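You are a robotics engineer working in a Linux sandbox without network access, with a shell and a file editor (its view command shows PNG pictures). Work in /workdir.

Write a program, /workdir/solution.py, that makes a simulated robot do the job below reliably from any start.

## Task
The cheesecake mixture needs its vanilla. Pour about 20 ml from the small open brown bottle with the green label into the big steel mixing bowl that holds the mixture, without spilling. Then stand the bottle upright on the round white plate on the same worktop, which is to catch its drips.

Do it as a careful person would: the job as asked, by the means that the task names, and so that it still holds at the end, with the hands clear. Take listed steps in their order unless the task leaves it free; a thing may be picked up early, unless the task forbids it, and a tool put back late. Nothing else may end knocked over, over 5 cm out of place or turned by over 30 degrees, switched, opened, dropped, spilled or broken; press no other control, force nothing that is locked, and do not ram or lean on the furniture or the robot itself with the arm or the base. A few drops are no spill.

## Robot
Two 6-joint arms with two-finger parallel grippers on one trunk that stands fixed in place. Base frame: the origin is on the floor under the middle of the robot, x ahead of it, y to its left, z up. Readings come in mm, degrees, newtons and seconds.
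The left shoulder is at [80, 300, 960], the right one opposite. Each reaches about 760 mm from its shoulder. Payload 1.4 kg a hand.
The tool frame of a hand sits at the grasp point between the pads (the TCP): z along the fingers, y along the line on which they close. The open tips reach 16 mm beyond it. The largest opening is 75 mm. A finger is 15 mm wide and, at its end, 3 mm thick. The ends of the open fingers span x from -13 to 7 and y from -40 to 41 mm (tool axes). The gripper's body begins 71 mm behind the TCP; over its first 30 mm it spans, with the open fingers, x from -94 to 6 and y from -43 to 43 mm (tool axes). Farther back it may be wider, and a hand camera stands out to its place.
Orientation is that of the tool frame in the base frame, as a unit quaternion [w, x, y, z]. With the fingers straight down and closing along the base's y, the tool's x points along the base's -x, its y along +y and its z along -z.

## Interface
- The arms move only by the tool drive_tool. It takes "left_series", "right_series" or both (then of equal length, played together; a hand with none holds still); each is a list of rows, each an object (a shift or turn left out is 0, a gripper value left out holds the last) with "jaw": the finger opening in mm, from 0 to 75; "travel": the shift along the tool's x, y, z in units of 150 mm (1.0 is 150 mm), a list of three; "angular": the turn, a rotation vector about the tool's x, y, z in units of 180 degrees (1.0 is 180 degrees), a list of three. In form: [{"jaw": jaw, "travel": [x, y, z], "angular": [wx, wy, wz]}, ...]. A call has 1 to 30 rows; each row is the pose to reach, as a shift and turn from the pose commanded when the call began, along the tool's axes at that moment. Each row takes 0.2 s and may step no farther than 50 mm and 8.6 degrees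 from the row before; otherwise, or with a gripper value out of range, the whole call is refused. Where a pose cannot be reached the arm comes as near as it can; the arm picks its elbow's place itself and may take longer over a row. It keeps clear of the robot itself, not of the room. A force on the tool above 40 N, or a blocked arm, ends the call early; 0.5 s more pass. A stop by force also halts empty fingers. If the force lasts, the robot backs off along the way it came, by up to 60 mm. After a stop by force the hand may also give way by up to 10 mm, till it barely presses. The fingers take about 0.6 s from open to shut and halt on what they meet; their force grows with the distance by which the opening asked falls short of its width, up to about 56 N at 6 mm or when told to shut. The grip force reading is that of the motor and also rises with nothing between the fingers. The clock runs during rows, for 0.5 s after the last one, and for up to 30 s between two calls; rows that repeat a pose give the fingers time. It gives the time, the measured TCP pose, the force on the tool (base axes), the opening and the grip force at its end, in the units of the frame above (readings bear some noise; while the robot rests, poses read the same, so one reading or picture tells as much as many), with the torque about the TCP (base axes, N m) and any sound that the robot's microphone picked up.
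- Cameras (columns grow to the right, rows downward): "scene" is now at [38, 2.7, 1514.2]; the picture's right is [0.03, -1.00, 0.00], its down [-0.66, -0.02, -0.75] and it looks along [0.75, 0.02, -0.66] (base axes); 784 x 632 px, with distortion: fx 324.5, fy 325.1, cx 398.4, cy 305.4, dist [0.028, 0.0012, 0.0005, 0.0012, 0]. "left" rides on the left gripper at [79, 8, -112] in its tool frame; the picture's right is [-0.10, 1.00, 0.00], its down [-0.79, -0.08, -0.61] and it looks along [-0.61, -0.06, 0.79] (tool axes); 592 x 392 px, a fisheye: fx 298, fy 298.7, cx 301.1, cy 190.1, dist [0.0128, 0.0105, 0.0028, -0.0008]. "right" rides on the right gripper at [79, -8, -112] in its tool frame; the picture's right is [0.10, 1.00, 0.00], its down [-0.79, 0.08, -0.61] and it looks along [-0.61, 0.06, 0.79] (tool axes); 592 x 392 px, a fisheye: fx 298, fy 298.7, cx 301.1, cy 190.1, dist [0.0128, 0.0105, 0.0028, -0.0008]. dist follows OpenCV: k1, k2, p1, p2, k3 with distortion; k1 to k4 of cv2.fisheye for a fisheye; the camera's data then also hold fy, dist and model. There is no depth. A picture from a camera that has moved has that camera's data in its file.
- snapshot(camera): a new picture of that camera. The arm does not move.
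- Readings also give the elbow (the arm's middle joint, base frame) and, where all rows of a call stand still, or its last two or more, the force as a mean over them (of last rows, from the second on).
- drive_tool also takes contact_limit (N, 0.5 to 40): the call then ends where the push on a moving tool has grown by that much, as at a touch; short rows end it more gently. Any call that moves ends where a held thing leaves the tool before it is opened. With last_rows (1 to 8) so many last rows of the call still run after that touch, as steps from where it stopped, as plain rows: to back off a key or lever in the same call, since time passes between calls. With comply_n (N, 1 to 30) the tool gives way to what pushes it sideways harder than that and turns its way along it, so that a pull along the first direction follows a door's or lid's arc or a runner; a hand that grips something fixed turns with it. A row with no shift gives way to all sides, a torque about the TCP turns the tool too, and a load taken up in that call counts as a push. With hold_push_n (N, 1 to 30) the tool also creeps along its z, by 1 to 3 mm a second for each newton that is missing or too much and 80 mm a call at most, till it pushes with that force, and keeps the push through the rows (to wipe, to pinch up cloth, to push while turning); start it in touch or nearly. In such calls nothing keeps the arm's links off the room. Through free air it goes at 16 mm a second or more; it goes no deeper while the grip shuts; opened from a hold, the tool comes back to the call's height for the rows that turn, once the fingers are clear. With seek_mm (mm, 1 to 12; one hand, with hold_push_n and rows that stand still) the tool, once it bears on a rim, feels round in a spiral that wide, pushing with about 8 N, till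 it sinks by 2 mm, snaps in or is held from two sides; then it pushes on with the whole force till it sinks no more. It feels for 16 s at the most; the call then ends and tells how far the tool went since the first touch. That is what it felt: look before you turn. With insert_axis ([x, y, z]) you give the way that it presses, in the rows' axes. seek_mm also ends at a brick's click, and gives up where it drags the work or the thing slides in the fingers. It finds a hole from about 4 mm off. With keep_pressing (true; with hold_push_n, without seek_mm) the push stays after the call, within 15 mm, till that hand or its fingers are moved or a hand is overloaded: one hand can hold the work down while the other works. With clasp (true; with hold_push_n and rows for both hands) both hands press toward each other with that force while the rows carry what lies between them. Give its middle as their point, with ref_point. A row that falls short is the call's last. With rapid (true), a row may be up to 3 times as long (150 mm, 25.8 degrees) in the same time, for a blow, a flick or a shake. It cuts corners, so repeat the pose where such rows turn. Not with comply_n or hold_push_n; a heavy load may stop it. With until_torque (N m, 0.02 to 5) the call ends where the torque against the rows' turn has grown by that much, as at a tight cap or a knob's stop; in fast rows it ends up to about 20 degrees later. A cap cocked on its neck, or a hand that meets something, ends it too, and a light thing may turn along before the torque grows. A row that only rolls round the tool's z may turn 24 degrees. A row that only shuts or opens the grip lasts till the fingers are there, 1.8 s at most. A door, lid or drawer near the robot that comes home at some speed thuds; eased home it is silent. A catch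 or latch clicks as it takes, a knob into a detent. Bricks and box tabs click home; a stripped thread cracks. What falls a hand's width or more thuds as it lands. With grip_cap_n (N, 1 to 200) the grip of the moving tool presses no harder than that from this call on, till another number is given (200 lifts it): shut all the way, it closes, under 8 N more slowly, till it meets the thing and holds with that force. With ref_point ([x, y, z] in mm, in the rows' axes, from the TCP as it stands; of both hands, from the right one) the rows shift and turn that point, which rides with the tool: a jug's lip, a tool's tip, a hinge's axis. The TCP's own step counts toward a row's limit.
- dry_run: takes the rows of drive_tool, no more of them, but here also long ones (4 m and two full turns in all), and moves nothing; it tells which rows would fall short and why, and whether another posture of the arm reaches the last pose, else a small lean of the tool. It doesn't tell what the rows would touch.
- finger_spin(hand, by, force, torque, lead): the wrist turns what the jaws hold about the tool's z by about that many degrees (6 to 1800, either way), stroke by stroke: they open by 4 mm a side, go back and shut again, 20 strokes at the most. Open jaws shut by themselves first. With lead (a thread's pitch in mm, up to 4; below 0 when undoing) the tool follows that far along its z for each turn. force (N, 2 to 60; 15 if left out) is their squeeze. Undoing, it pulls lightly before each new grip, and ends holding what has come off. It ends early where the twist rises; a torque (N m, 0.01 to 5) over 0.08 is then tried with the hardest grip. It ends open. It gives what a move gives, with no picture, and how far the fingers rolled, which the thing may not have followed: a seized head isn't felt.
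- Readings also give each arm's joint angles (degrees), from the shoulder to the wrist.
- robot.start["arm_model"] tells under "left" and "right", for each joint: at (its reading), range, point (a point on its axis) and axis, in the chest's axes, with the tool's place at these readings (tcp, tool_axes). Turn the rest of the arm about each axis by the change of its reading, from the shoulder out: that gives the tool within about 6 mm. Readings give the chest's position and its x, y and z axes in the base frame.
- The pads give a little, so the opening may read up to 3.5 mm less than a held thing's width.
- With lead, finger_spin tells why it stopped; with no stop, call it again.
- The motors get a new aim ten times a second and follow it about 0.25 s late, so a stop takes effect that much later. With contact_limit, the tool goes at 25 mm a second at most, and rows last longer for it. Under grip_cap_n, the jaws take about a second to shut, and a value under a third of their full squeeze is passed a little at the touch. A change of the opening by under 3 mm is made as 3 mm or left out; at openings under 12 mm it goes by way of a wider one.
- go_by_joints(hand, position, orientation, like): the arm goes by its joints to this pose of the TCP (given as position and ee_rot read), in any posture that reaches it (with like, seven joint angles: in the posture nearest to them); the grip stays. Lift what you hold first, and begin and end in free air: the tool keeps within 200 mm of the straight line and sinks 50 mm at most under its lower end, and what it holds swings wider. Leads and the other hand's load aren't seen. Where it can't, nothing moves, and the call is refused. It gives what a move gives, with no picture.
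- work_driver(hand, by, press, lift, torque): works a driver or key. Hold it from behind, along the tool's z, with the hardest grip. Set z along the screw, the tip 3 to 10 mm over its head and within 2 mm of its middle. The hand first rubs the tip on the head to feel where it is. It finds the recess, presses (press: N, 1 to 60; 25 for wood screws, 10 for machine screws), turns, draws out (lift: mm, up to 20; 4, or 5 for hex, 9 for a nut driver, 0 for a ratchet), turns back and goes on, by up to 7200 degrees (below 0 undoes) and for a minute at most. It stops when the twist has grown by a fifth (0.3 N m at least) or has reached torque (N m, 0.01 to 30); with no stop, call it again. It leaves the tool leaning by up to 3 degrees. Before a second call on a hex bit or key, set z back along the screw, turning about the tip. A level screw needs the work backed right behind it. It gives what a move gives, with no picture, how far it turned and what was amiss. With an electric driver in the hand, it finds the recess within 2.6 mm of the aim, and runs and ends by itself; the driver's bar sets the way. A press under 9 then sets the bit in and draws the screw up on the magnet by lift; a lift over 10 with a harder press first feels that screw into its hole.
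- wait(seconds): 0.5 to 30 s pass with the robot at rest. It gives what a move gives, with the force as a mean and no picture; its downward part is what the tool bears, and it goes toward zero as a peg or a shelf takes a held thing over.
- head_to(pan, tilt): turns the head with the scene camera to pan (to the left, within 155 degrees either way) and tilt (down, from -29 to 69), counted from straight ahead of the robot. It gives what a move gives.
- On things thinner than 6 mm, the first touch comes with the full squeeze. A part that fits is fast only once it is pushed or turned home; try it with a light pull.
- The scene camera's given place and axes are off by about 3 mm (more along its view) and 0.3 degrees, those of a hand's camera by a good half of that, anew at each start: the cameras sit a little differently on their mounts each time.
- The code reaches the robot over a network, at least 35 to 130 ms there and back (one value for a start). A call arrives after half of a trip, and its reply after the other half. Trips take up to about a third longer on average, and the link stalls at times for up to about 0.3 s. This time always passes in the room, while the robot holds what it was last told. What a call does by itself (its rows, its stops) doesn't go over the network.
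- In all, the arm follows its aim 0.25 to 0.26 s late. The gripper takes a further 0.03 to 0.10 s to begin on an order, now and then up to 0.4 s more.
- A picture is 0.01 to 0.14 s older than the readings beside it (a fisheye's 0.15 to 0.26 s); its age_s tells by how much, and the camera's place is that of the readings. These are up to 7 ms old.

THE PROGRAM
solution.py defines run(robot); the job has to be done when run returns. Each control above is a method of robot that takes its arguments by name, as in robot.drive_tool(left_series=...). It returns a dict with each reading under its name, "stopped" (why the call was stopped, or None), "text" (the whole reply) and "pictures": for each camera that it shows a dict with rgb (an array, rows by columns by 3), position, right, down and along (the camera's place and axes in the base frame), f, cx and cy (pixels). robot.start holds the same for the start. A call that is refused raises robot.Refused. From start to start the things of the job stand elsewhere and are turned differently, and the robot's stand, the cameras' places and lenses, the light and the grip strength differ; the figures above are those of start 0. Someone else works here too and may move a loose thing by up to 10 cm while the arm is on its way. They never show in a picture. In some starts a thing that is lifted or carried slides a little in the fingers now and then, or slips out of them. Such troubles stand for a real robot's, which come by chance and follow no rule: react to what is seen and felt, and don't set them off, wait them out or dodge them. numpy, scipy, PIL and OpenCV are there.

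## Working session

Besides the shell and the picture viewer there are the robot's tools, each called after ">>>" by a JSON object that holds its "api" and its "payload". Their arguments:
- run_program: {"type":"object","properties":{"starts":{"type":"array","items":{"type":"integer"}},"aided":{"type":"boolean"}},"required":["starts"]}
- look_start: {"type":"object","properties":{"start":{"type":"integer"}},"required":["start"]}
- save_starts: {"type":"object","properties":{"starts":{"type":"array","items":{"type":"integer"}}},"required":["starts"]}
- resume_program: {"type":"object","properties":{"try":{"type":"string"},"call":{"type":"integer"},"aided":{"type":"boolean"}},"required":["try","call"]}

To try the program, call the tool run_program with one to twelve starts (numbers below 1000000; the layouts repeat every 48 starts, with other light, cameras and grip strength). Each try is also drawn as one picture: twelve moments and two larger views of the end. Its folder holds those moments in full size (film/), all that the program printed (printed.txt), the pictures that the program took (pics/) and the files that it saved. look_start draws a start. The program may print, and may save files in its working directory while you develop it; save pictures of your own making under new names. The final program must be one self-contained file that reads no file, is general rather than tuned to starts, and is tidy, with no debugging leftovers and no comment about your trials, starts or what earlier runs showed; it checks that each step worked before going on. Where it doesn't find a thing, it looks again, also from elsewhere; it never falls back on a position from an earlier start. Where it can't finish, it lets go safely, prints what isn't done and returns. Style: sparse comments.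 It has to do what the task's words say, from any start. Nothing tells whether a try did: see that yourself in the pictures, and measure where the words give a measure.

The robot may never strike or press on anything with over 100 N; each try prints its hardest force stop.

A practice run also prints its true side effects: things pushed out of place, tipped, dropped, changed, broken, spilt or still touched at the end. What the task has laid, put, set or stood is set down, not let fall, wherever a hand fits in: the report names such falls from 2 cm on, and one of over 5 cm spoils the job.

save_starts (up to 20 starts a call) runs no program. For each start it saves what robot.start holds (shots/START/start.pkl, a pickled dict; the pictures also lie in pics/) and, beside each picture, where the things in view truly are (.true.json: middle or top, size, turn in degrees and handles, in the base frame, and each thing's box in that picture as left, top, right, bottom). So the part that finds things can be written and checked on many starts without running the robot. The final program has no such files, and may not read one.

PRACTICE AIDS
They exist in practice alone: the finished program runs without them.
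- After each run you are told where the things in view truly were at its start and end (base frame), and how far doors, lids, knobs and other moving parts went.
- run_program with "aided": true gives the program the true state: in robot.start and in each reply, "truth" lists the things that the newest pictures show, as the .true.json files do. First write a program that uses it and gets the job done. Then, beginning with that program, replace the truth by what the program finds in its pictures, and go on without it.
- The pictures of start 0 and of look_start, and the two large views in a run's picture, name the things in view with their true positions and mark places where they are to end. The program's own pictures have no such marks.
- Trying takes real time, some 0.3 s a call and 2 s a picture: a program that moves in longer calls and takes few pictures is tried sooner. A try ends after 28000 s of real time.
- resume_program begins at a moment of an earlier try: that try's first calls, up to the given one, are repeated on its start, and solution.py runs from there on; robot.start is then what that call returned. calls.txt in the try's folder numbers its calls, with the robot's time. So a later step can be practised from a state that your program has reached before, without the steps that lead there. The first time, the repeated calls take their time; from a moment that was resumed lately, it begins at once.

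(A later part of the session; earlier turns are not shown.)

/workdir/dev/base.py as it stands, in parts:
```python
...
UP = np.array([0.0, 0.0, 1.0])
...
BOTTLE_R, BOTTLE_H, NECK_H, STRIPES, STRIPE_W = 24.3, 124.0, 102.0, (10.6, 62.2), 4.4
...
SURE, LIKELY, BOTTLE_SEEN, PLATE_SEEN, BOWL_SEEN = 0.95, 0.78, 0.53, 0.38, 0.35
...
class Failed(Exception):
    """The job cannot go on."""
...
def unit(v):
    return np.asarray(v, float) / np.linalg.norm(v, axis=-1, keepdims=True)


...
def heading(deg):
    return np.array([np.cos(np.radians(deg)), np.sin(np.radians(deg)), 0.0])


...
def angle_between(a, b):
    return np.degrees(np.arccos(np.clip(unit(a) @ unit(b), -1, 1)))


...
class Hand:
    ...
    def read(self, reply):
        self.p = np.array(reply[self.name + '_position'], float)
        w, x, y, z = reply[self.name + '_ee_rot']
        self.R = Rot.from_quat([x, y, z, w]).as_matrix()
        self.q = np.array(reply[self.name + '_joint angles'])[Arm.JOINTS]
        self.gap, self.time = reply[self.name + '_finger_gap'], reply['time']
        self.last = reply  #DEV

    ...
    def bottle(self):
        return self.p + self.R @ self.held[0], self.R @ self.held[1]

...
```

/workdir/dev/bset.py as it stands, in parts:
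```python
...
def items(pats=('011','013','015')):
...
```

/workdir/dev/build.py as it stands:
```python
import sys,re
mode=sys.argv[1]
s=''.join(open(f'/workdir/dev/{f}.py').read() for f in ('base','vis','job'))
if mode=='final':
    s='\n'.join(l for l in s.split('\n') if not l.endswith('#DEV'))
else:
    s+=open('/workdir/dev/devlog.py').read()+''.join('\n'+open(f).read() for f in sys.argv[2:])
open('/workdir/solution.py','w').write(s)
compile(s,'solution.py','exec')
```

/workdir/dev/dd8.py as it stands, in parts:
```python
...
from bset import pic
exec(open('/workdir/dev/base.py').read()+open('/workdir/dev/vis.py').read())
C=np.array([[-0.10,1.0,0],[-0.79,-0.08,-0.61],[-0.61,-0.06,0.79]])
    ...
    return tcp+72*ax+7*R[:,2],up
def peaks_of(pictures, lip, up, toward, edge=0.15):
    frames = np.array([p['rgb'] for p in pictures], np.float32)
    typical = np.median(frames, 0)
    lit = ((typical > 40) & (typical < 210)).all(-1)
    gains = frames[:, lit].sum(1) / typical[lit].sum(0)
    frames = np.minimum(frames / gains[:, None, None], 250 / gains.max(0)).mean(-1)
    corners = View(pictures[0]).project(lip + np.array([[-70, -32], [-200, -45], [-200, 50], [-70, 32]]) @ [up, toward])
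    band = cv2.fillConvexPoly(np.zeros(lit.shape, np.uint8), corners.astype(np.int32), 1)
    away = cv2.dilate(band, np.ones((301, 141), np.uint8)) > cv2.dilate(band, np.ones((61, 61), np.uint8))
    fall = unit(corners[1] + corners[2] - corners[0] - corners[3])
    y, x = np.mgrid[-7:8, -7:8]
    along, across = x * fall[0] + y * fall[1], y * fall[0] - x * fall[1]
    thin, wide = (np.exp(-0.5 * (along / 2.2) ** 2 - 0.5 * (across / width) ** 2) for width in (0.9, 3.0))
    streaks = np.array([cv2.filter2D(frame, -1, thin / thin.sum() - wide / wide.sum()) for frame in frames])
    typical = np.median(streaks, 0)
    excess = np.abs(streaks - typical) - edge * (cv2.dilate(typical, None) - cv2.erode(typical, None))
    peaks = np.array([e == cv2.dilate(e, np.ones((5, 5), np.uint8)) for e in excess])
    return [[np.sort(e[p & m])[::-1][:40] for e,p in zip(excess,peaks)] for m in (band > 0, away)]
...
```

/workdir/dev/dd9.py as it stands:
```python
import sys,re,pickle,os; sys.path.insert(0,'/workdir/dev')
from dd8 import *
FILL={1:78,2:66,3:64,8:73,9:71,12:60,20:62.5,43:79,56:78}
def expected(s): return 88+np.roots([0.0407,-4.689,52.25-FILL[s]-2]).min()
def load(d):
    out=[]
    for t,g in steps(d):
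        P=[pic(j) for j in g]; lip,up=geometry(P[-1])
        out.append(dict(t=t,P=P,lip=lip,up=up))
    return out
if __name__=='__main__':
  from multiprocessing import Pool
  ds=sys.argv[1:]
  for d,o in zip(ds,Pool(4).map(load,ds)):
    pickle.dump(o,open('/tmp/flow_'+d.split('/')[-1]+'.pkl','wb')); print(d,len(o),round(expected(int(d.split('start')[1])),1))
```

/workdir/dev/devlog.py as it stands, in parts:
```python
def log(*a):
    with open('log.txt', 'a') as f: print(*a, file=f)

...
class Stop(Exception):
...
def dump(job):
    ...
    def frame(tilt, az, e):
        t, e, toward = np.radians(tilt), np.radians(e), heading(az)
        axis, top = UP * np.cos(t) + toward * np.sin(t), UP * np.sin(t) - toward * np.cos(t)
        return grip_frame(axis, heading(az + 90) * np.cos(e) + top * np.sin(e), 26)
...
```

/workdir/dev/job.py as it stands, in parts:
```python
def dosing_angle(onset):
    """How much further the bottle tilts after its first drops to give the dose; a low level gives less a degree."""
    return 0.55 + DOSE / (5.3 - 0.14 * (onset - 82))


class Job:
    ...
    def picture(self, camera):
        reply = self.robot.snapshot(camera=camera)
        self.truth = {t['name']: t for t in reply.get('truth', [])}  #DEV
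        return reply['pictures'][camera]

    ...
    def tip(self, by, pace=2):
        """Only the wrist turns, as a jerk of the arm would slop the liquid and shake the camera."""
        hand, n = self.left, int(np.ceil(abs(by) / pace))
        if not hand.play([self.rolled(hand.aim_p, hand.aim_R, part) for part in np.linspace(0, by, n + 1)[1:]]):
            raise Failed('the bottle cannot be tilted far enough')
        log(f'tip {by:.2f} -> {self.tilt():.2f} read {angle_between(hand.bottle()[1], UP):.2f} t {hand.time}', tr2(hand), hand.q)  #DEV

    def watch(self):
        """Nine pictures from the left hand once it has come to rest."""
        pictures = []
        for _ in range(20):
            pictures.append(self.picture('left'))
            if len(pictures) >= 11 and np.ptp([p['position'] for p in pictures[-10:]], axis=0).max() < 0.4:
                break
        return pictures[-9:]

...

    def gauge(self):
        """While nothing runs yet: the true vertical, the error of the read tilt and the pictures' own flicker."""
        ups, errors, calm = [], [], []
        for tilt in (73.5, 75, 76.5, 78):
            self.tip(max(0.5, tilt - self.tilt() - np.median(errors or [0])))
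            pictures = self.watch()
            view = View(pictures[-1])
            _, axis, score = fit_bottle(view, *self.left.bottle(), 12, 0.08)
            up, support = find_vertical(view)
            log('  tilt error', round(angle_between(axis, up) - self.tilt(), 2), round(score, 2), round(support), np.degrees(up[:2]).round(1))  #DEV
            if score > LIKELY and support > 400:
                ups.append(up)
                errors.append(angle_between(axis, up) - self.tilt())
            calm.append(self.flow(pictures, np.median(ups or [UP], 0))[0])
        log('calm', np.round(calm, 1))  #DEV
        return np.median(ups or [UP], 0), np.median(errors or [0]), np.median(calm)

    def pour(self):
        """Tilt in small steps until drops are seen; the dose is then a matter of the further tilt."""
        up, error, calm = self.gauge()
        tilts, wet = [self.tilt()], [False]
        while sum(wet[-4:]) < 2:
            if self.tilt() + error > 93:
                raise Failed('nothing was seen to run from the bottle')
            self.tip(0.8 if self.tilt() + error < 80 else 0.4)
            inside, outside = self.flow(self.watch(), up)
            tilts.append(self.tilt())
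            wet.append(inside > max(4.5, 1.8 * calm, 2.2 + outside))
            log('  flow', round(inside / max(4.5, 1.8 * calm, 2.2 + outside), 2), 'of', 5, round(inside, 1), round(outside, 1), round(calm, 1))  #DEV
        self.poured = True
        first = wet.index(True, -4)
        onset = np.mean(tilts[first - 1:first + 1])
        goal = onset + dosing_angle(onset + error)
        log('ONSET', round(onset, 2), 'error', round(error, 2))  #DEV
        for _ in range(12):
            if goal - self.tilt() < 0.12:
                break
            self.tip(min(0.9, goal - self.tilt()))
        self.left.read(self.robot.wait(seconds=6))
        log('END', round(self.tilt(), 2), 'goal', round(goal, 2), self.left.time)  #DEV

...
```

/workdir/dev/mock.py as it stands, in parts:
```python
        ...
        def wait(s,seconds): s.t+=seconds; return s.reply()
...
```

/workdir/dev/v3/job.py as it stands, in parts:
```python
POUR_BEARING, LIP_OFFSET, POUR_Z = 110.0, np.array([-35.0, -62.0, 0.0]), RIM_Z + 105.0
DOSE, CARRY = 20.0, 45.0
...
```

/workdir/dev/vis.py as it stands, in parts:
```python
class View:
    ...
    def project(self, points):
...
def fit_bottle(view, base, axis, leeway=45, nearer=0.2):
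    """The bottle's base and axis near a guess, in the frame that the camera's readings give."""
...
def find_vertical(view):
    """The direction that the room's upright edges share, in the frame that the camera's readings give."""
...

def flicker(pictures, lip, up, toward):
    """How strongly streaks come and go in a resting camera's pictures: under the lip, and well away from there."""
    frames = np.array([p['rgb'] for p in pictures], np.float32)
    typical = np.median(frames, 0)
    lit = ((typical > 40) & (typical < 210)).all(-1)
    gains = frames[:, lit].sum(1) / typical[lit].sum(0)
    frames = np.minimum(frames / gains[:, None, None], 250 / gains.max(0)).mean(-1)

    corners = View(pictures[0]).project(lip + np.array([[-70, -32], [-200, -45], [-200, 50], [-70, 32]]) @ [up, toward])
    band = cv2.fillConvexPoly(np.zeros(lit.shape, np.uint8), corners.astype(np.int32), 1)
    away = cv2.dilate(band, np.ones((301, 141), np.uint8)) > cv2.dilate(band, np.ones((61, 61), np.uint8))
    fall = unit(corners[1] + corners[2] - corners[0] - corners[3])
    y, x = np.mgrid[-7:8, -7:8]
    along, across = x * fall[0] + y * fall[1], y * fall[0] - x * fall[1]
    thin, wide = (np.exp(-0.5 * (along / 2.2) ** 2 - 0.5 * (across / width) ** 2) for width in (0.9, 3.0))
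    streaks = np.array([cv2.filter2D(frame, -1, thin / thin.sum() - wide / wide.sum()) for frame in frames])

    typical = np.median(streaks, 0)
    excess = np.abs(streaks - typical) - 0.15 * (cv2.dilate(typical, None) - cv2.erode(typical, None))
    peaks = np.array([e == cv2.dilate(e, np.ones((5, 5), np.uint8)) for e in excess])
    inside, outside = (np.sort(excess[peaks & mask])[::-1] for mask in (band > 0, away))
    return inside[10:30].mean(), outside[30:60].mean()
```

View /workdir/dev/z.png

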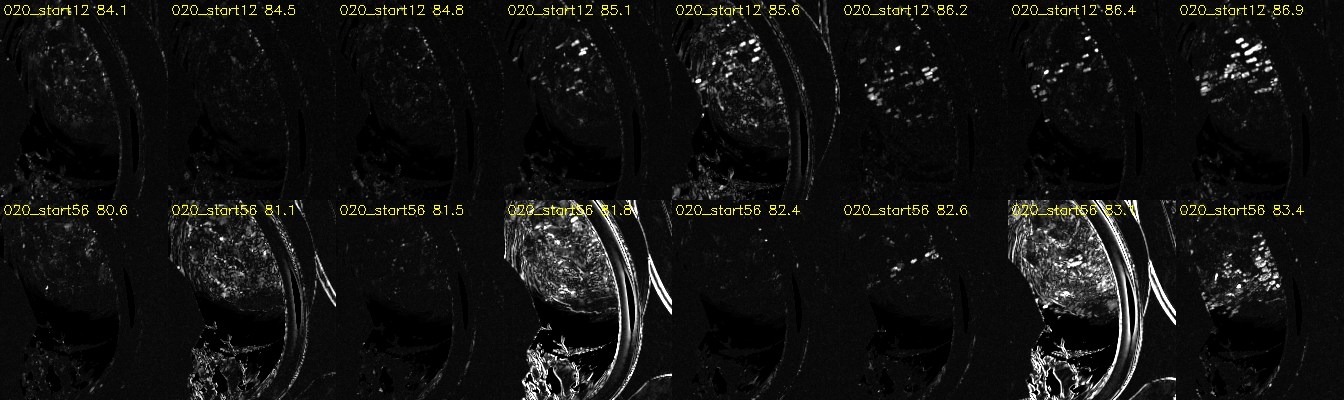

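```bash
cd /workdir && python3 - <<'E'
p='/workdir/dev/vis.py'
s=open(p).read()
i=s.index('def flicker(')
s=s[:i]+'''def streaks(pictures, lip, up, toward):
    """How strongly each picture shows passing reddish streaks: under the lip, and well away from there."""
    frames = np.array([p['rgb'] for p in pictures], np.float32)
    typical = np.median(frames, 0)
    lit = ((typical > 40) & (typical < 210)).all(-1)
    gains = frames[:, lit].sum(1) / typical[lit].sum(0)
    frames = np.minimum(frames / gains[:, None, None], 250 / gains.max(0))

    corners = View(pictures[-1]).project(lip + np.array([[-70, -32], [-200, -45], [-200, 50], [-70, 32]]) @ [up, toward])
    band = cv2.fillConvexPoly(np.zeros(lit.shape, np.uint8), corners.astype(np.int32), 1)
    away = cv2.dilate(band, np.ones((301, 141), np.uint8)) > cv2.dilate(band, np.ones((61, 61), np.uint8))
    fall = unit(corners[1] + corners[2] - corners[0] - corners[3])
    y, x = np.mgrid[-7:8, -7:8]
    along, across = x * fall[0] + y * fall[1], y * fall[0] - x * fall[1]
    thin, wide = (np.exp(-0.5 * (along / 2.2) ** 2 - 0.5 * (across / width) ** 2) for width in (0.9, 3.0))
    thin, wide = thin / thin.sum(), wide / wide.sum()
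    lines = np.array([cv2.filter2D(frame.mean(-1), -1, thin - wide) for frame in frames])
    tint = np.array([cv2.filter2D(frame @ np.float32([0.5, -1, 0.5]), -1, thin) for frame in frames])

    typical = np.median(lines, 0)
    passing = np.abs(lines[1:-1] - np.median([lines[:-2], lines[1:-1], lines[2:]], 0)) \\
        - 0.1 * (cv2.dilate(typical, None) - cv2.erode(typical, None))
    strength = np.sqrt(np.maximum(passing, 0) * np.maximum(tint - np.median(tint, 0), 0)[1:-1])
    peaks = np.array([s * (s == cv2.dilate(s, np.ones((5, 5), np.uint8))) for s in strength])
    return np.sort(peaks[:, band > 0])[:, -3:].mean(1), np.sort(peaks[:, away])[:, -15:-3].mean(1)
'''
open(p,'w').write(s)
E
cat > dev/dd11.py <<'E'
import sys,pickle,glob; sys.path.insert(0,'/workdir/dev')
from dd9 import *
R={}
for f in sorted(glob.glob('/tmp/flow_*.pkl')):
    name=f[10:-4]; e=expected(int(name.split('start')[1]))
    R[name]=[(st['t']-e,streaks(st['P'],st['lip'],st['up'],heading(110))) for st in pickle.load(open(f,'rb'))]
pickle.dump(R,open('/tmp/R.pkl','wb'))
E
sed -i 's/^def peaks_of/def _peaks_of/' dev/dd8.py; python3 dev/dd11.py; cat > /tmp/e.py <<'E'
import pickle,numpy as np,sys
R=pickle.load(open('/tmp/R.pkl','rb'))
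for a,b in ((1.6,1.2),(1.5,1.5),(1.0,2.0)):
    print(a,b)
    for n,L in R.items():
        st=[(t,np.sort(i/(a+b*o))[-2]) for t,(i,o) in L]
        dry=[s for t,s in st if t<-1.0]
        print(f'{n:12s} in {np.median(L[2][1][0]):.1f} out {np.median(L[2][1][1]):.1f} drymax {max(dry):.2f} |',' '.join(f'{t:+.1f}:{s:.1f}' for t,s in st if t>=-1.0)[:80])
E
python3 /tmp/e.py
```

```text
1.6 1.2
019_start1   in 0.5 out 0.4 drymax 0.51 | -0.4:0.3 -0.3:0.3 +0.2:3.5 +0.6:1.9 +0.9:3.2 +1.4:3.9 +1.8:2.7 +2.1:2.8 +2.4:1.9
019_start12  in 0.5 out 0.4 drymax 0.34 | -0.9:0.3 -0.7:0.3 -0.3:3.2 +0.2:1.5 +0.3:3.8 +0.8:3.9 +1.4:4.0 +1.9:5.0 +2.0:4.1
019_start43  in 0.6 out 0.5 drymax 0.35 | -0.9:0.2 -0.5:0.3 +0.0:4.0 +0.2:4.1 +0.7:3.6 +1.2:3.9 +1.6:3.9 +2.0:2.9 +2.4:3.0
019_start9   in 1.3 out 1.2 drymax 0.52 | -0.7:0.4 -0.3:1.1 +0.1:2.0 +0.6:1.9 +1.0:1.4 +1.5:1.2 +1.5:0.5 +2.0:2.3 +2.4:1.6
020_start1   in 0.5 out 0.4 drymax 0.43 | -0.9:0.4 -0.6:0.3 -0.2:0.4 +0.3:4.9 +0.5:4.4 +1.0:5.0 +1.3:4.6 +2.0:4.0
020_start12  in 0.6 out 0.4 drymax 0.68 | -0.8:2.8 -0.4:3.4 +0.2:2.4 +0.4:3.4 +1.0:3.8
020_start2   in 0.5 out 0.4 drymax 0.47 | -0.5:0.7 +0.1:0.4 -0.1:4.4 +0.5:4.2
020_start20  in 0.6 out 0.5 drymax 0.45 | -0.4:0.3 -0.4:0.2 +0.2:2.1 +0.7:2.3
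020_start3   in 1.3 out 1.3 drymax 0.51 | -0.9:0.4 -0.9:0.4 -0.4:0.4 +0.2:1.4 +0.8:1.9 +0.8:0.4 +1.3:2.1
020_start43  in 0.6 out 0.6 drymax 0.40 | -0.6:0.3 -0.4:0.4 +0.2:0.3 +0.4:0.3 +0.7:0.3 +1.3:2.9 +1.8:2.8
020_start56  in 0.4 out 0.4 drymax 0.56 | -0.8:0.2 -0.6:0.7 +0.0:0.2 +0.3:0.2 +0.7:2.2 +1.0:3.1
020_start9   in 1.4 out 1.3 drymax 0.64 | -0.8:0.4 -0.8:0.5 -0.4:0.4 +0.2:1.9 +0.4:0.5 +1.0:0.4 +1.2:1.3 +1.9:3.0 +2.0:1.9
1.5 1.5
019_start1   in 0.5 out 0.4 drymax 0.48 | -0.4:0.3 -0.3:0.3 +0.2:3.5 +0.6:1.9 +0.9:3.2 +1.4:3.9 +1.8:2.6 +2.1:2.7 +2.4:1.9
019_start12  in 0.5 out 0.4 drymax 0.33 | -0.9:0.3 -0.7:0.3 -0.3:3.2 +0.2:1.5 +0.3:3.8 +0.8:3.9 +1.4:4.0 +1.9:5.0 +2.0:4.0
019_start43  in 0.6 out 0.5 drymax 0.34 | -0.9:0.2 -0.5:0.3 +0.0:3.9 +0.2:4.0 +0.7:3.6 +1.2:3.8 +1.6:3.8 +2.0:2.9 +2.4:2.9
019_start9   in 1.3 out 1.2 drymax 0.48 | -0.7:0.4 -0.3:1.0 +0.1:1.8 +0.6:1.8 +1.0:1.3 +1.5:1.1 +1.5:0.4 +2.0:2.1 +2.4:1.5
020_start1   in 0.5 out 0.4 drymax 0.42 | -0.9:0.4 -0.6:0.3 -0.2:0.4 +0.3:4.8 +0.5:4.3 +1.0:4.9 +1.3:4.5 +2.0:3.9
020_start12  in 0.6 out 0.4 drymax 0.62 | -0.8:2.8 -0.4:3.4 +0.2:2.4 +0.4:3.4 +1.0:3.8
020_start2   in 0.5 out 0.4 drymax 0.47 | -0.5:0.6 +0.1:0.4 -0.1:4.4 +0.5:4.2
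020_start20  in 0.6 out 0.5 drymax 0.43 | -0.4:0.3 -0.4:0.2 +0.2:2.1 +0.7:2.3
020_start3   in 1.3 out 1.3 drymax 0.47 | -0.9:0.4 -0.9:0.4 -0.4:0.4 +0.2:1.2 +0.8:1.7 +0.8:0.4 +1.3:1.9
020_start43  in 0.6 out 0.6 drymax 0.39 | -0.6:0.3 -0.4:0.3 +0.2:0.3 +0.4:0.3 +0.7:0.3 +1.3:2.8 +1.8:2.7
020_start56  in 0.4 out 0.4 drymax 0.51 | -0.8:0.2 -0.6:0.7 +0.0:0.2 +0.3:0.2 +0.7:2.2 +1.0:3.1
020_start9   in 1.4 out 1.3 drymax 0.59 | -0.8:0.4 -0.8:0.4 -0.4:0.4 +0.2:1.7 +0.4:0.4 +1.0:0.4 +1.2:1.2 +1.9:2.8 +2.0:1.7
1.0 2.0
019_start1   in 0.5 out 0.4 drymax 0.52 | -0.4:0.3 -0.3:0.4 +0.2:4.0 +0.6:2.1 +0.9:3.6 +1.4:4.5 +1.8:3.0 +2.1:3.1 +2.4:2.2
019_start12  in 0.5 out 0.4 drymax 0.39 | -0.9:0.4 -0.7:0.3 -0.3:3.7 +0.2:1.8 +0.3:4.5 +0.8:4.5 +1.4:4.8 +1.9:6.0 +2.0:4.8
019_start43  in 0.6 out 0.5 drymax 0.38 | -0.9:0.3 -0.5:0.4 +0.0:4.4 +0.2:4.4 +0.7:4.0 +1.2:4.3 +1.6:4.2 +2.0:3.2 +2.4:3.2
019_start9   in 1.3 out 1.2 drymax 0.47 | -0.7:0.4 -0.3:1.0 +0.1:1.8 +0.6:1.7 +1.0:1.3 +1.5:1.1 +1.5:0.4 +2.0:2.1 +2.4:1.5
020_start1   in 0.5 out 0.4 drymax 0.48 | -0.9:0.4 -0.6:0.3 -0.2:0.4 +0.3:5.5 +0.5:4.9 +1.0:5.5 +1.3:5.0 +2.0:4.5
020_start12  in 0.6 out 0.4 drymax 0.60 | -0.8:3.3 -0.4:4.0 +0.2:2.8 +0.4:4.0 +1.0:4.6
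020_start2   in 0.5 out 0.4 drymax 0.53 | -0.5:0.7 +0.1:0.5 -0.1:5.1 +0.5:5.0
020_start20  in 0.6 out 0.5 drymax 0.47 | -0.4:0.3 -0.4:0.3 +0.2:2.4 +0.7:2.6
020_start3   in 1.3 out 1.3 drymax 0.45 | -0.9:0.4 -0.9:0.4 -0.4:0.4 +0.2:1.2 +0.8:1.6 +0.8:0.4 +1.3:1.8
020_start43  in 0.6 out 0.6 drymax 0.44 | -0.6:0.3 -0.4:0.4 +0.2:0.3 +0.4:0.3 +0.7:0.3 +1.3:3.1 +1.8:3.0
020_start56  in 0.4 out 0.4 drymax 0.57 | -0.8:0.2 -0.6:0.7 +0.0:0.3 +0.3:0.3 +0.7:2.5 +1.0:3.6
020_start9   in 1.4 out 1.3 drymax 0.57 | -0.8:0.4 -0.8:0.4 -0.4:0.4 +0.2:1.7 +0.4:0.4 +1.0:0.4 +1.2:1.1 +1.9:2.7 +2.0:1.7
```

```bash
cd /workdir && python3 - <<'E'
p='/workdir/dev/job.py'
s=open(p).read()
i,j=s.index('    def watch(self):'),s.index('        self.poured = True')
s=s[:i]+'''    def gauge(self):
        """While nothing runs yet: the true vertical and the error of the read tilt."""
        ups, errors = [], []
        for tilt in (73.5, 75, 76.5, 78):
            self.tip(max(0.5, tilt - self.tilt() - np.median(errors or [0])))
            self.left.read(self.robot.wait(seconds=1))
            view = self.view('left')
            _, axis, score = fit_bottle(view, *self.left.bottle(), 12, 0.08)
            up, support = find_vertical(view)
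            log('  tilt error', round(angle_between(axis, up) - self.tilt(), 2), round(score, 2), round(support), np.degrees(up[:2]).round(1))  #DEV
            if score > LIKELY and support > 400:
                ups.append(up)
                errors.append(angle_between(axis, up) - self.tilt())
        return np.median(ups or [UP], 0), np.median(errors or [0])

    def drops_fall(self, up):
        base, axis = self.left.bottle()
        pictures = [self.picture('left') for _ in range(12)]
        inside, outside = streaks(pictures, base + BOTTLE_H * axis, up, heading(POUR_BEARING))
        log('  flow', np.sort(inside / (1.4 + 1.15 * outside))[-2].round(2), 'of', 1, inside.round(1), np.median(outside).round(1))  #DEV
        return np.count_nonzero(inside > 1.4 + 1.15 * outside) >= 2

    def pour(self):
        """Tilt in small steps until drops are seen; the dose is then a matter of the further tilt."""
        up, error = self.gauge()
        tilts, wet = [self.tilt()], [False]
        while sum(wet[-5:]) < 2:
            if self.tilt() + error > 93:
                raise Failed('nothing was seen to run from the bottle')
            self.tip(0.8 if self.tilt() + error < 80 else 0.4)
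            wet.append(self.drops_fall(up))
            tilts.append(self.tilt())
'''+s[j:]
s=s.replace("wet.index(True, -4)","wet.index(True, -5)").replace("self.tilt() < 0.12","self.tilt() < 0.22")
s=s.replace("return 0.55 + DOSE / (5.3 - 0.14 * (onset - 82))","return 0.4 + DOSE / (5.0 - 0.08 * (onset - 82))")
open(p,'w').write(s)
E
cat > /tmp/g.py <<'E'
import pickle,glob,numpy as np,cv2
o=[]
for f in sorted(glob.glob('/workdir/shots/*/start.pkl')):
    im=pickle.load(open(f,'rb'))['pictures']['left']['rgb'].astype(np.float32)
    c=im@[.5,-1,.5]; h=c-cv2.GaussianBlur(c,(0,0),1.5); m=(im.mean(-1)>60)&(im.mean(-1)<200)
    o.append((round(1.48*np.median(np.abs(h[m])),2),f.split('/')[-2]))
print(sorted(o))
E
python3 /tmp/g.py; python3 dev/build.py dev; python3 dev/mock.py | tail -3
```

```text
[(np.float64(0.49), '13'), (np.float64(0.49), '4'), (np.float64(0.5), '48'), (np.float64(0.51), '42'), (np.float64(0.52), '11'), (np.float64(0.52), '15'), (np.float64(0.52), '34'), (np.float64(0.53), '21'), (np.float64(0.53), '97'), (np.float64(0.54), '12'), (np.float64(0.54), '2'), (np.float64(0.56), '1'), (np.float64(0.56), '46'), (np.float64(0.57), '50'), (np.float64(0.57), '96'), (np.float64(0.58), '0'), (np.float64(0.59), '5'), (np.float64(0.61), '20'), (np.float64(0.62), '43'), (np.float64(0.63), '23'), (np.float64(0.64), '49'), (np.float64(0.67), '38'), (np.float64(0.68), '26'), (np.float64(0.69), '10'), (np.float64(0.69), '28'), (np.float64(0.7), '19'), (np.float64(0.7), '22'), (np.float64(0.7), '32'), (np.float64(0.8), '47'), (np.float64(0.8), '6'), (np.float64(0.84), '27'), (np.float64(0.86), '51'), (np.float64(0.88), '14'), (np.float64(0.89), '7'), (np.float64(0.94), '18'), (np.float64(0.94), '30'), (np.float64(0.97), '35'), (np.float64(0.97), '36'), (np.float64(0.99),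 '25'), (np.float64(1.02), '39'), (np.float64(1.04), '40'), (np.float64(1.05), '45'), (np.float64(1.07), '16'), (np.float64(1.07), '17'), (np.float64(1.1), '37'), (np.float64(1.1), '8'), (np.float64(1.11), '29'), (np.float64(1.12), '31'), (np.float64(1.12), '98'), (np.float64(1.15), '33'), (np.float64(1.21), '9'), (np.float64(1.23), '24'), (np.float64(1.23), '3'), (np.float64(1.25), '41'), (np.float64(1.25), '44'), (np.float64(1.28), '99')]
41 end 8.0 {'q7': (7, 'pour22')} []
44 end 16.0 {'elbow': (26, 'l:via')} []
Counter({22: 41, 14: 7})
```

>>> {"api": "run_program", "payload": {"starts": [4,7,8,5,41,44], "aided": true}}

```text
start 4: the program ran to its end; ended at 215 s after 371 calls; force stops 0; side effects: none; picture: runs/022_start4/film.png
truly, at the start (base frame, mm): vanilla extract bottle middle [549.0, 77.0, 962.0], turned 164.0 degrees; steel mixing bowl middle [685.0, 266.0, 973.0], turned -45.0 degrees; side plate middle [679.0, -113.0, 910.0], turned -45.0 degrees; hand mixer middle [463.0, 361.0, 1002.0], turned -26.0 degrees; beater middle [563.0, 294.0, 1057.0], turned 64.0 degrees; beater middle [579.0, 326.0, 1057.0], turned 64.0 degrees; front left ring key middle [678.0, 162.0, 903.0], slid to -0.0 (shut 0.0, open 2.0); back left ring key middle [697.0, 144.0, 903.0], slid to -0.0 (shut 0.0, open 2.0); front right ring key middle [715.0, 125.0, 903.0], slid to -0.0 (shut 0.0, open 2.0); right pan cupboard door middle [427.0, 321.0, 509.0], turned to 0.0 degrees (shut 0.0, open 92.0); bamboo chopping board middle [642.0, 542.0, 911.0], turned -47.0 degrees; hob plus key middle [779.0, 61.0, 903.0], slid to -0.0 (shut 0.0, open 2.0); strawberry middle [617.0, 589.0, 941.0], turned -25.0 degrees; top baking drawer middle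 [799.0, -170.0, 756.0], slid to 0.0 (shut 0.0, open 380.0)
truly, at the end (base frame, mm): vanilla extract bottle middle [685.0, -111.0, 968.0], turned 116.0 degrees; steel mixing bowl middle [685.0, 266.0, 973.0], turned -45.0 degrees; side plate middle [679.0, -113.0, 910.0], turned -45.0 degrees; mixer speed switch middle [403.0, 390.0, 1014.0], slid to -0.0 (shut 0.0, open 21.0); beater eject button middle [409.0, 387.0, 1062.0], slid to -0.0 (shut 0.0, open 5.0); hand mixer middle [463.0, 361.0, 1002.0], turned -26.0 degrees; beater middle [563.0, 294.0, 1057.0], turned 64.0 degrees; beater middle [579.0, 326.0, 1057.0], turned 64.0 degrees; front left ring key middle [678.0, 162.0, 903.0], slid to -0.0 (shut 0.0, open 2.0); back left ring key middle [697.0, 144.0, 903.0], slid to -0.0 (shut 0.0, open 2.0); dessert glass middle [414.0, 688.0, 941.0], turned -45.0 degrees; front right ring key middle [715.0, 125.0, 903.0], slid to -0.0 (shut 0.0, open 2.0)
truly, parts that move: front left ring key slides from 0 (shut) to 2 (open) mm: -0 at the start, -0 to -0 on the way, -0 at the end; back left ring key slides from 0 (shut) to 2 (open) mm: -0 at the start, -0 to -0 on the way, -0 at the end; front right ring key slides from 0 (shut) to 2 (open) mm: -0 at the start, -0 to -0 on the way, -0 at the end; right pan cupboard door turns from 0 (shut) to 92 (open) degrees: 0 at the start, 0 to 0 on the way, 0 at the end; hob plus key slides from 0 (shut) to 2 (open) mm: -0 at the start, -0 to -0 on the way, -0 at the end; top baking drawer slides from 0 (shut) to 380 (open) mm: 0 at the start, 0 to 0 on the way, 0 at the end; back right ring key slides from 0 (shut) to 2 (open) mm: -0 at the start, -0 to -0 on the way, -0 at the end; hob minus key slides from 0 (shut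) to 2 (open) mm: -0 at the start, -0 to -0 on the way, -0 at the end
the bottle slid down to its neck; trying again
The vanilla is poured and the bottle stands on the plate.

start 7: the program ran to its end; ended at 199 s after 367 calls; force stops 0; side effects: none; picture: runs/022_start7/film.png
truly, at the start (base frame, mm): vanilla extract bottle middle [564.0, 30.0, 962.0], turned 38.0 degrees; steel mixing bowl middle [685.0, 266.0, 973.0], turned -45.0 degrees; side plate middle [680.0, -227.0, 910.0], turned 30.0 degrees; hand mixer middle [463.0, 361.0, 1002.0], turned -26.0 degrees; beater middle [563.0, 294.0, 1057.0], turned 64.0 degrees; beater middle [579.0, 326.0, 1057.0], turned 64.0 degrees; front left ring key middle [678.0, 162.0, 903.0], slid to -0.0 (shut 0.0, open 2.0); back left ring key middle [697.0, 144.0, 903.0], slid to -0.0 (shut 0.0, open 2.0); front right ring key middle [715.0, 125.0, 903.0], slid to -0.0 (shut 0.0, open 2.0); back right ring key middle [733.0, 107.0, 903.0], slid to -0.0 (shut 0.0, open 2.0); right pan cupboard door middle [427.0, 321.0, 509.0], turned to 0.0 degrees (shut 0.0, open 92.0); hob minus key middle [759.0, 81.0, 903.0], slid to -0.0 (shut 0.0, open 2.0); bamboo chopping board middle [642.0, 542.0, 911.0], turned -47.0 degrees; strawberry middle [617.0, 589.0, 941.0], turned -25.0 degrees; top baking drawer middle [799.0, -170.0, 756.0], slid to 0.0 (shut 0.0, open 380.0)
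truly, at the end (base frame, mm): vanilla extract bottle middle [687.0, -225.0, 968.0], turned 19.0 degrees; steel mixing bowl middle [685.0, 266.0, 973.0], turned -45.0 degrees; side plate middle [680.0, -227.0, 910.0], turned 30.0 degrees; mixer speed switch middle [403.0, 390.0, 1014.0], slid to -0.0 (shut 0.0, open 21.0); hand mixer middle [463.0, 361.0, 1002.0], turned -26.0 degrees; beater middle [563.0, 294.0, 1057.0], turned 64.0 degrees; beater middle [579.0, 326.0, 1057.0], turned 64.0 degrees; front left ring key middle [678.0, 162.0, 903.0], slid to -0.0 (shut 0.0, open 2.0); back left ring key middle [697.0, 144.0, 903.0], slid to -0.0 (shut 0.0, open 2.0); dessert glass middle [414.0, 688.0, 941.0], turned -45.0 degrees; front right ring key middle [715.0, 125.0, 903.0], slid to -0.0 (shut 0.0, open 2.0); bamboo chopping board middle [642.0, 542.0, 911.0], turned -47.0 degrees
truly, parts that move: front left ring key slides from 0 (shut) to 2 (open) mm: -0 at the start, -0 to -0 on the way, -0 at the end; back left ring key slides from 0 (shut) to 2 (open) mm: -0 at the start, -0 to -0 on the way, -0 at the end; front right ring key slides from 0 (shut) to 2 (open) mm: -0 at the start, -0 to -0 on the way, -0 at the end; back right ring key slides from 0 (shut) to 2 (open) mm: -0 at the start, -0 to -0 on the way, -0 at the end; right pan cupboard door turns from 0 (shut) to 92 (open) degrees: 0 at the start, 0 to 0 on the way, 0 at the end; hob minus key slides from 0 (shut) to 2 (open) mm: -0 at the start, -0 to -0 on the way, -0 at the end; top baking drawer slides from 0 (shut) to 380 (open) mm: 0 at the start, 0 to 0 on the way, 0 at the end; hob plus key slides from 0 (shut) to 2 (open) mm: -0 at the start, -0 to -0 on the way, -0 at the end
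the bottle slipped from the fingers; trying again
The vanilla is poured and the bottle stands on the plate.

start 8: the program ran to its end; ended at 284 s after 422 calls; force stops 0; side effects: none; picture: runs/022_start8/film.png
truly, at the start (base frame, mm): vanilla extract bottle middle [540.0, -59.0, 962.0], turned -81.0 degrees; steel mixing bowl middle [649.0, 231.0, 973.0], turned -45.0 degrees; side plate middle [638.0, -232.0, 910.0], turned 125.0 degrees; mixer speed switch middle [368.0, 355.0, 1014.0], slid to -0.0 (shut 0.0, open 21.0); hand mixer middle [428.0, 326.0, 1002.0], turned -26.0 degrees; beater middle [528.0, 258.0, 1057.0], turned 64.0 degrees; beater middle [543.0, 291.0, 1057.0], turned 64.0 degrees; front left ring key middle [643.0, 127.0, 903.0], slid to -0.0 (shut 0.0, open 2.0); back left ring key middle [661.0, 108.0, 903.0], slid to -0.0 (shut 0.0, open 2.0); right pan cupboard door middle [391.0, 286.0, 509.0], turned to 0.0 degrees (shut 0.0, open 92.0); top baking drawer middle [764.0, -205.0, 756.0], slid to 0.0 (shut 0.0, open 380.0); bamboo chopping board middle [607.0, 507.0, 911.0], turned -47.0 degrees; front right ring key middle [680.0, 90.0, 903.0], slid to -0.0 (shut 0.0, open 2.0); dessert glass middle [378.0, 653.0, 941.0], turned -45.0 degrees; black bottle cap middle [785.0, -148.0, 908.0], turned -45.0 degrees; strawberry middle [582.0, 554.0, 941.0], turned -25.0 degrees
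truly, at the end (base frame, mm): vanilla extract bottle middle [644.0, -227.0, 968.0], turned -100.0 degrees; steel mixing bowl middle [649.0, 231.0, 973.0], turned -45.0 degrees; side plate middle [638.0, -232.0, 910.0], turned 125.0 degrees; hand mixer middle [428.0, 326.0, 1002.0], turned -26.0 degrees; beater middle [528.0, 258.0, 1057.0], turned 64.0 degrees; beater middle [543.0, 291.0, 1057.0], turned 64.0 degrees; front left ring key middle [643.0, 127.0, 903.0], slid to -0.0 (shut 0.0, open 2.0); bamboo chopping board middle [607.0, 507.0, 911.0], turned -47.0 degrees; dessert glass middle [378.0, 653.0, 941.0], turned -45.0 degrees; back left ring key middle [661.0, 108.0, 903.0], slid to -0.0 (shut 0.0, open 2.0); strawberry middle [582.0, 554.0, 941.0], turned -25.0 degrees; front right ring key middle [680.0, 90.0, 903.0], slid to -0.0 (shut 0.0, open 2.0)
truly, parts that move: mixer speed switch slides from 0 (shut) to 21 (open) mm: -0 at the start, -0 to -0 on the way, -0 at the end; front left ring key slides from 0 (shut) to 2 (open) mm: -0 at the start, -0 to -0 on the way, -0 at the end; back left ring key slides from 0 (shut) to 2 (open) mm: -0 at the start, -0 to -0 on the way, -0 at the end; right pan cupboard door turns from 0 (shut) to 92 (open) degrees: 0 at the start, 0 to 0 on the way, 0 at the end; top baking drawer slides from 0 (shut) to 380 (open) mm: 0 at the start, 0 to 0 on the way, 0 at the end; front right ring key slides from 0 (shut) to 2 (open) mm: -0 at the start, -0 to -0 on the way, -0 at the end; back right ring key slides from 0 (shut) to 2 (open) mm: -0 at the start, -0 to -0 on the way, -0 at the end; hob minus key slides from 0 (shut) to 2 (open) mm: -0 at the start, -0 to -0 on the way, -0 at the end
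the bottle has slid too far in the fingers to be poured from; trying again
the bottle slipped from the fingers; trying again
the bottle slid down to its neck; trying again
the bottle slid down to its neck; trying again
the bottle slid down to its neck; trying again
The vanilla is poured and the bottle stands on the plate.

start 5: the program ran to its end; ended at 73 s after 76 calls; force stops 0; side effects: vanilla bottle tipped; spilled 22 ml or g; vanilla bottle was dropped, not set down; something was spilt; picture: runs/022_start5/film.png
truly, at the start (base frame, mm): vanilla extract bottle middle [470.0, -83.0, 962.0], turned -130.0 degrees; steel mixing bowl middle [649.0, 231.0, 973.0], turned -45.0 degrees; side plate middle [626.0, -228.0, 910.0], turned -18.0 degrees; mixer speed switch middle [368.0, 355.0, 1014.0], slid to -0.0 (shut 0.0, open 21.0); hand mixer middle [428.0, 326.0, 1002.0], turned -26.0 degrees; beater middle [528.0, 258.0, 1057.0], turned 64.0 degrees; beater middle [543.0, 291.0, 1057.0], turned 64.0 degrees; front left ring key middle [643.0, 127.0, 903.0], slid to -0.0 (shut 0.0, open 2.0); back left ring key middle [661.0, 108.0, 903.0], slid to -0.0 (shut 0.0, open 2.0); right pan cupboard door middle [391.0, 286.0, 509.0], turned to 0.0 degrees (shut 0.0, open 92.0); top baking drawer middle [764.0, -205.0, 756.0], slid to 0.0 (shut 0.0, open 380.0); bamboo chopping board middle [607.0, 507.0, 911.0], turned -47.0 degrees; front right ring key middle [680.0, 90.0, 903.0], slid to -0.0 (shut 0.0, open 2.0); dessert glass middle [378.0, 653.0, 941.0], turned -45.0 degrees; black bottle cap middle [785.0, -148.0, 908.0], turned -45.0 degrees; strawberry middle [582.0, 554.0, 941.0], turned -25.0 degrees
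truly, at the end (base frame, mm): vanilla extract bottle middle [630.0, -43.0, 925.0], turned -176.0 degrees; steel mixing bowl middle [649.0, 231.0, 973.0], turned -45.0 degrees; side plate middle [626.0, -228.0, 910.0], turned -18.0 degrees; mixer speed switch middle [368.0, 355.0, 1014.0], slid to -0.0 (shut 0.0, open 21.0); hand mixer middle [428.0, 326.0, 1002.0], turned -26.0 degrees; beater middle [528.0, 258.0, 1057.0], turned 64.0 degrees; beater middle [543.0, 291.0, 1057.0], turned 64.0 degrees; front left ring key middle [643.0, 127.0, 903.0], slid to -0.0 (shut 0.0, open 2.0); bamboo chopping board middle [607.0, 507.0, 911.0], turned -47.0 degrees; back left ring key middle [661.0, 108.0, 903.0], slid to -0.0 (shut 0.0, open 2.0); dessert glass middle [378.0, 653.0, 941.0], turned -45.0 degrees; strawberry middle [582.0, 554.0, 941.0], turned -25.0 degrees; front right ring key middle [680.0, 90.0, 903.0], slid to -0.0 (shut 0.0, open 2.0); back right ring key middle [698.0, 71.0, 903.0], slid to -0.0 (shut 0.0, open 2.0)
truly, parts that move: mixer speed switch slides from 0 (shut) to 21 (open) mm: -0 at the start, -0 to -0 on the way, -0 at the end; front left ring key slides from 0 (shut) to 2 (open) mm: -0 at the start, -0 to -0 on the way, -0 at the end; back left ring key slides from 0 (shut) to 2 (open) mm: -0 at the start, -0 to -0 on the way, -0 at the end; right pan cupboard door turns from 0 (shut) to 92 (open) degrees: 0 at the start, 0 to 0 on the way, 0 at the end; top baking drawer slides from 0 (shut) to 380 (open) mm: 0 at the start, 0 to 0 on the way, 0 at the end; front right ring key slides from 0 (shut) to 2 (open) mm: -0 at the start, -0 to -0 on the way, -0 at the end; back right ring key slides from 0 (shut) to 2 (open) mm: -0 at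 the start, -0 to -0 on the way, -0 at the end; hob minus key slides from 0 (shut) to 2 (open) mm: -0 at the start, -0 to -0 on the way, -0 at the end
the bottle slipped from the fingers; trying again
the bottle is no longer where it stood; trying again
Not done: the bottle is not standing on the plate and the vanilla is not poured, because the standing bottle was not found.

start 41: the program ran to its end; ended at 106 s after 199 calls; force stops 0; side effects: none; picture: runs/022_start41/film.png
truly, at the start (base frame, mm): vanilla extract bottle middle [542.0, 19.0, 962.0], turned -106.0 degrees; steel mixing bowl middle [649.0, 231.0, 973.0], turned -45.0 degrees; side plate middle [571.0, -179.0, 910.0], turned 132.0 degrees; mixer speed switch middle [368.0, 355.0, 1014.0], slid to -0.0 (shut 0.0, open 21.0); hand mixer middle [428.0, 326.0, 1002.0], turned -26.0 degrees; beater middle [528.0, 258.0, 1057.0], turned 64.0 degrees; beater middle [543.0, 291.0, 1057.0], turned 64.0 degrees; front left ring key middle [643.0, 127.0, 903.0], slid to -0.0 (shut 0.0, open 2.0); back left ring key middle [661.0, 108.0, 903.0], slid to -0.0 (shut 0.0, open 2.0); right pan cupboard door middle [391.0, 286.0, 509.0], turned to 0.0 degrees (shut 0.0, open 92.0); top baking drawer middle [764.0, -205.0, 756.0], slid to 0.0 (shut 0.0, open 380.0); bamboo chopping board middle [607.0, 507.0, 911.0], turned -47.0 degrees; front right ring key middle [680.0, 90.0, 903.0], slid to -0.0 (shut 0.0, open 2.0); black bottle cap middle [785.0, -148.0, 908.0], turned -45.0 degrees; dessert glass middle [378.0, 653.0, 941.0], turned -45.0 degrees; strawberry middle [582.0, 554.0, 941.0], turned -25.0 degrees
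truly, at the end (base frame, mm): vanilla extract bottle middle [573.0, -176.0, 968.0], turned -144.0 degrees; steel mixing bowl middle [649.0, 231.0, 973.0], turned -45.0 degrees; side plate middle [571.0, -179.0, 910.0], turned 132.0 degrees; mixer speed switch middle [368.0, 355.0, 1014.0], slid to -0.0 (shut 0.0, open 21.0); hand mixer middle [428.0, 326.0, 1002.0], turned -26.0 degrees; beater middle [528.0, 258.0, 1057.0], turned 64.0 degrees; beater middle [543.0, 291.0, 1057.0], turned 64.0 degrees; front left ring key middle [643.0, 127.0, 903.0], slid to -0.0 (shut 0.0, open 2.0); bamboo chopping board middle [607.0, 507.0, 911.0], turned -47.0 degrees; back left ring key middle [661.0, 108.0, 903.0], slid to -0.0 (shut 0.0, open 2.0); dessert glass middle [378.0, 653.0, 941.0], turned -45.0 degrees; strawberry middle [582.0, 554.0, 941.0], turned -25.0 degrees; front right ring key middle [680.0, 90.0, 903.0], slid to -0.0 (shut 0.0, open 2.0); back right ring key middle [698.0, 71.0, 903.0], slid to -0.0 (shut 0.0, open 2.0)
truly, parts that move: mixer speed switch slides from 0 (shut) to 21 (open) mm: -0 at the start, -0 to -0 on the way, -0 at the end; front left ring key slides from 0 (shut) to 2 (open) mm: -0 at the start, -0 to -0 on the way, -0 at the end; back left ring key slides from 0 (shut) to 2 (open) mm: -0 at the start, -0 to -0 on the way, -0 at the end; right pan cupboard door turns from 0 (shut) to 92 (open) degrees: 0 at the start, 0 to 0 on the way, 0 at the end; top baking drawer slides from 0 (shut) to 380 (open) mm: 0 at the start, 0 to 0 on the way, 0 at the end; front right ring key slides from 0 (shut) to 2 (open) mm: -0 at the start, -0 to -0 on the way, -0 at the end; back right ring key slides from 0 (shut) to 2 (open) mm: -0 at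 the start, -0 to -0 on the way, -0 at the end; hob minus key slides from 0 (shut) to 2 (open) mm: -0 at the start, -0 to -0 on the way, -0 at the end
The vanilla is poured and the bottle stands on the plate.

start 44: the program ran to its end; ended at 176 s after 375 calls; force stops 0; side effects: none; picture: runs/022_start44/film.png
truly, at the start (base frame, mm): vanilla extract bottle middle [520.0, 108.0, 962.0], turned -161.0 degrees; steel mixing bowl middle [649.0, 302.0, 973.0], turned -45.0 degrees; side plate middle [629.0, -132.0, 910.0], turned 118.0 degrees; mixer speed switch middle [368.0, 425.0, 1014.0], slid to -0.0 (shut 0.0, open 21.0); hand mixer middle [428.0, 397.0, 1002.0], turned -26.0 degrees; beater middle [528.0, 329.0, 1057.0], turned 64.0 degrees; beater middle [543.0, 361.0, 1057.0], turned 64.0 degrees; front left ring key middle [643.0, 197.0, 903.0], slid to -0.0 (shut 0.0, open 2.0); back left ring key middle [661.0, 179.0, 903.0], slid to -0.0 (shut 0.0, open 2.0); right pan cupboard door middle [391.0, 357.0, 509.0], turned to 0.0 degrees (shut 0.0, open 92.0); front right ring key middle [680.0, 161.0, 903.0], slid to -0.0 (shut 0.0, open 2.0); bamboo chopping board middle [607.0, 577.0, 911.0], turned -47.0 degrees; back right ring key middle [698.0, 142.0, 903.0], slid to -0.0 (shut 0.0, open 2.0); top baking drawer middle [764.0, -134.0, 756.0], slid to 0.0 (shut 0.0, open 380.0); strawberry middle [582.0, 624.0, 941.0], turned -25.0 degrees; dessert glass middle [378.0, 723.0, 941.0], turned -45.0 degrees
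truly, at the end (base frame, mm): vanilla extract bottle middle [628.0, -133.0, 968.0], turned 155.0 degrees; steel mixing bowl middle [649.0, 302.0, 973.0], turned -45.0 degrees; side plate middle [629.0, -132.0, 910.0], turned 118.0 degrees; hand mixer middle [428.0, 397.0, 1002.0], turned -26.0 degrees; beater middle [528.0, 329.0, 1057.0], turned 64.0 degrees; beater middle [543.0, 361.0, 1057.0], turned 64.0 degrees; front left ring key middle [643.0, 197.0, 903.0], slid to -0.0 (shut 0.0, open 2.0); back left ring key middle [661.0, 179.0, 903.0], slid to -0.0 (shut 0.0, open 2.0); front right ring key middle [680.0, 161.0, 903.0], slid to -0.0 (shut 0.0, open 2.0); back right ring key middle [698.0, 142.0, 903.0], slid to -0.0 (shut 0.0, open 2.0); bamboo chopping board middle [607.0, 577.0, 911.0], turned -47.0 degrees
truly, parts that move: mixer speed switch slides from 0 (shut) to 21 (open) mm: -0 at the start, -0 to -0 on the way, -0 at the end; front left ring key slides from 0 (shut) to 2 (open) mm: -0 at the start, -0 to -0 on the way, -0 at the end; back left ring key slides from 0 (shut) to 2 (open) mm: -0 at the start, -0 to -0 on the way, -0 at the end; right pan cupboard door turns from 0 (shut) to 92 (open) degrees: 0 at the start, 0 to 0 on the way, 0 at the end; front right ring key slides from 0 (shut) to 2 (open) mm: -0 at the start, -0 to -0 on the way, -0 at the end; back right ring key slides from 0 (shut) to 2 (open) mm: -0 at the start, -0 to -0 on the way, -0 at the end; top baking drawer slides from 0 (shut) to 380 (open) mm: 0 at the start, 0 to 0 on the way, 0 at the end; hob minus key slides from 0 (shut) to 2 (open) mm: -0 at the start, -0 to -0 on the way, -0 at the end
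The vanilla is poured and the bottle stands on the plate.
```

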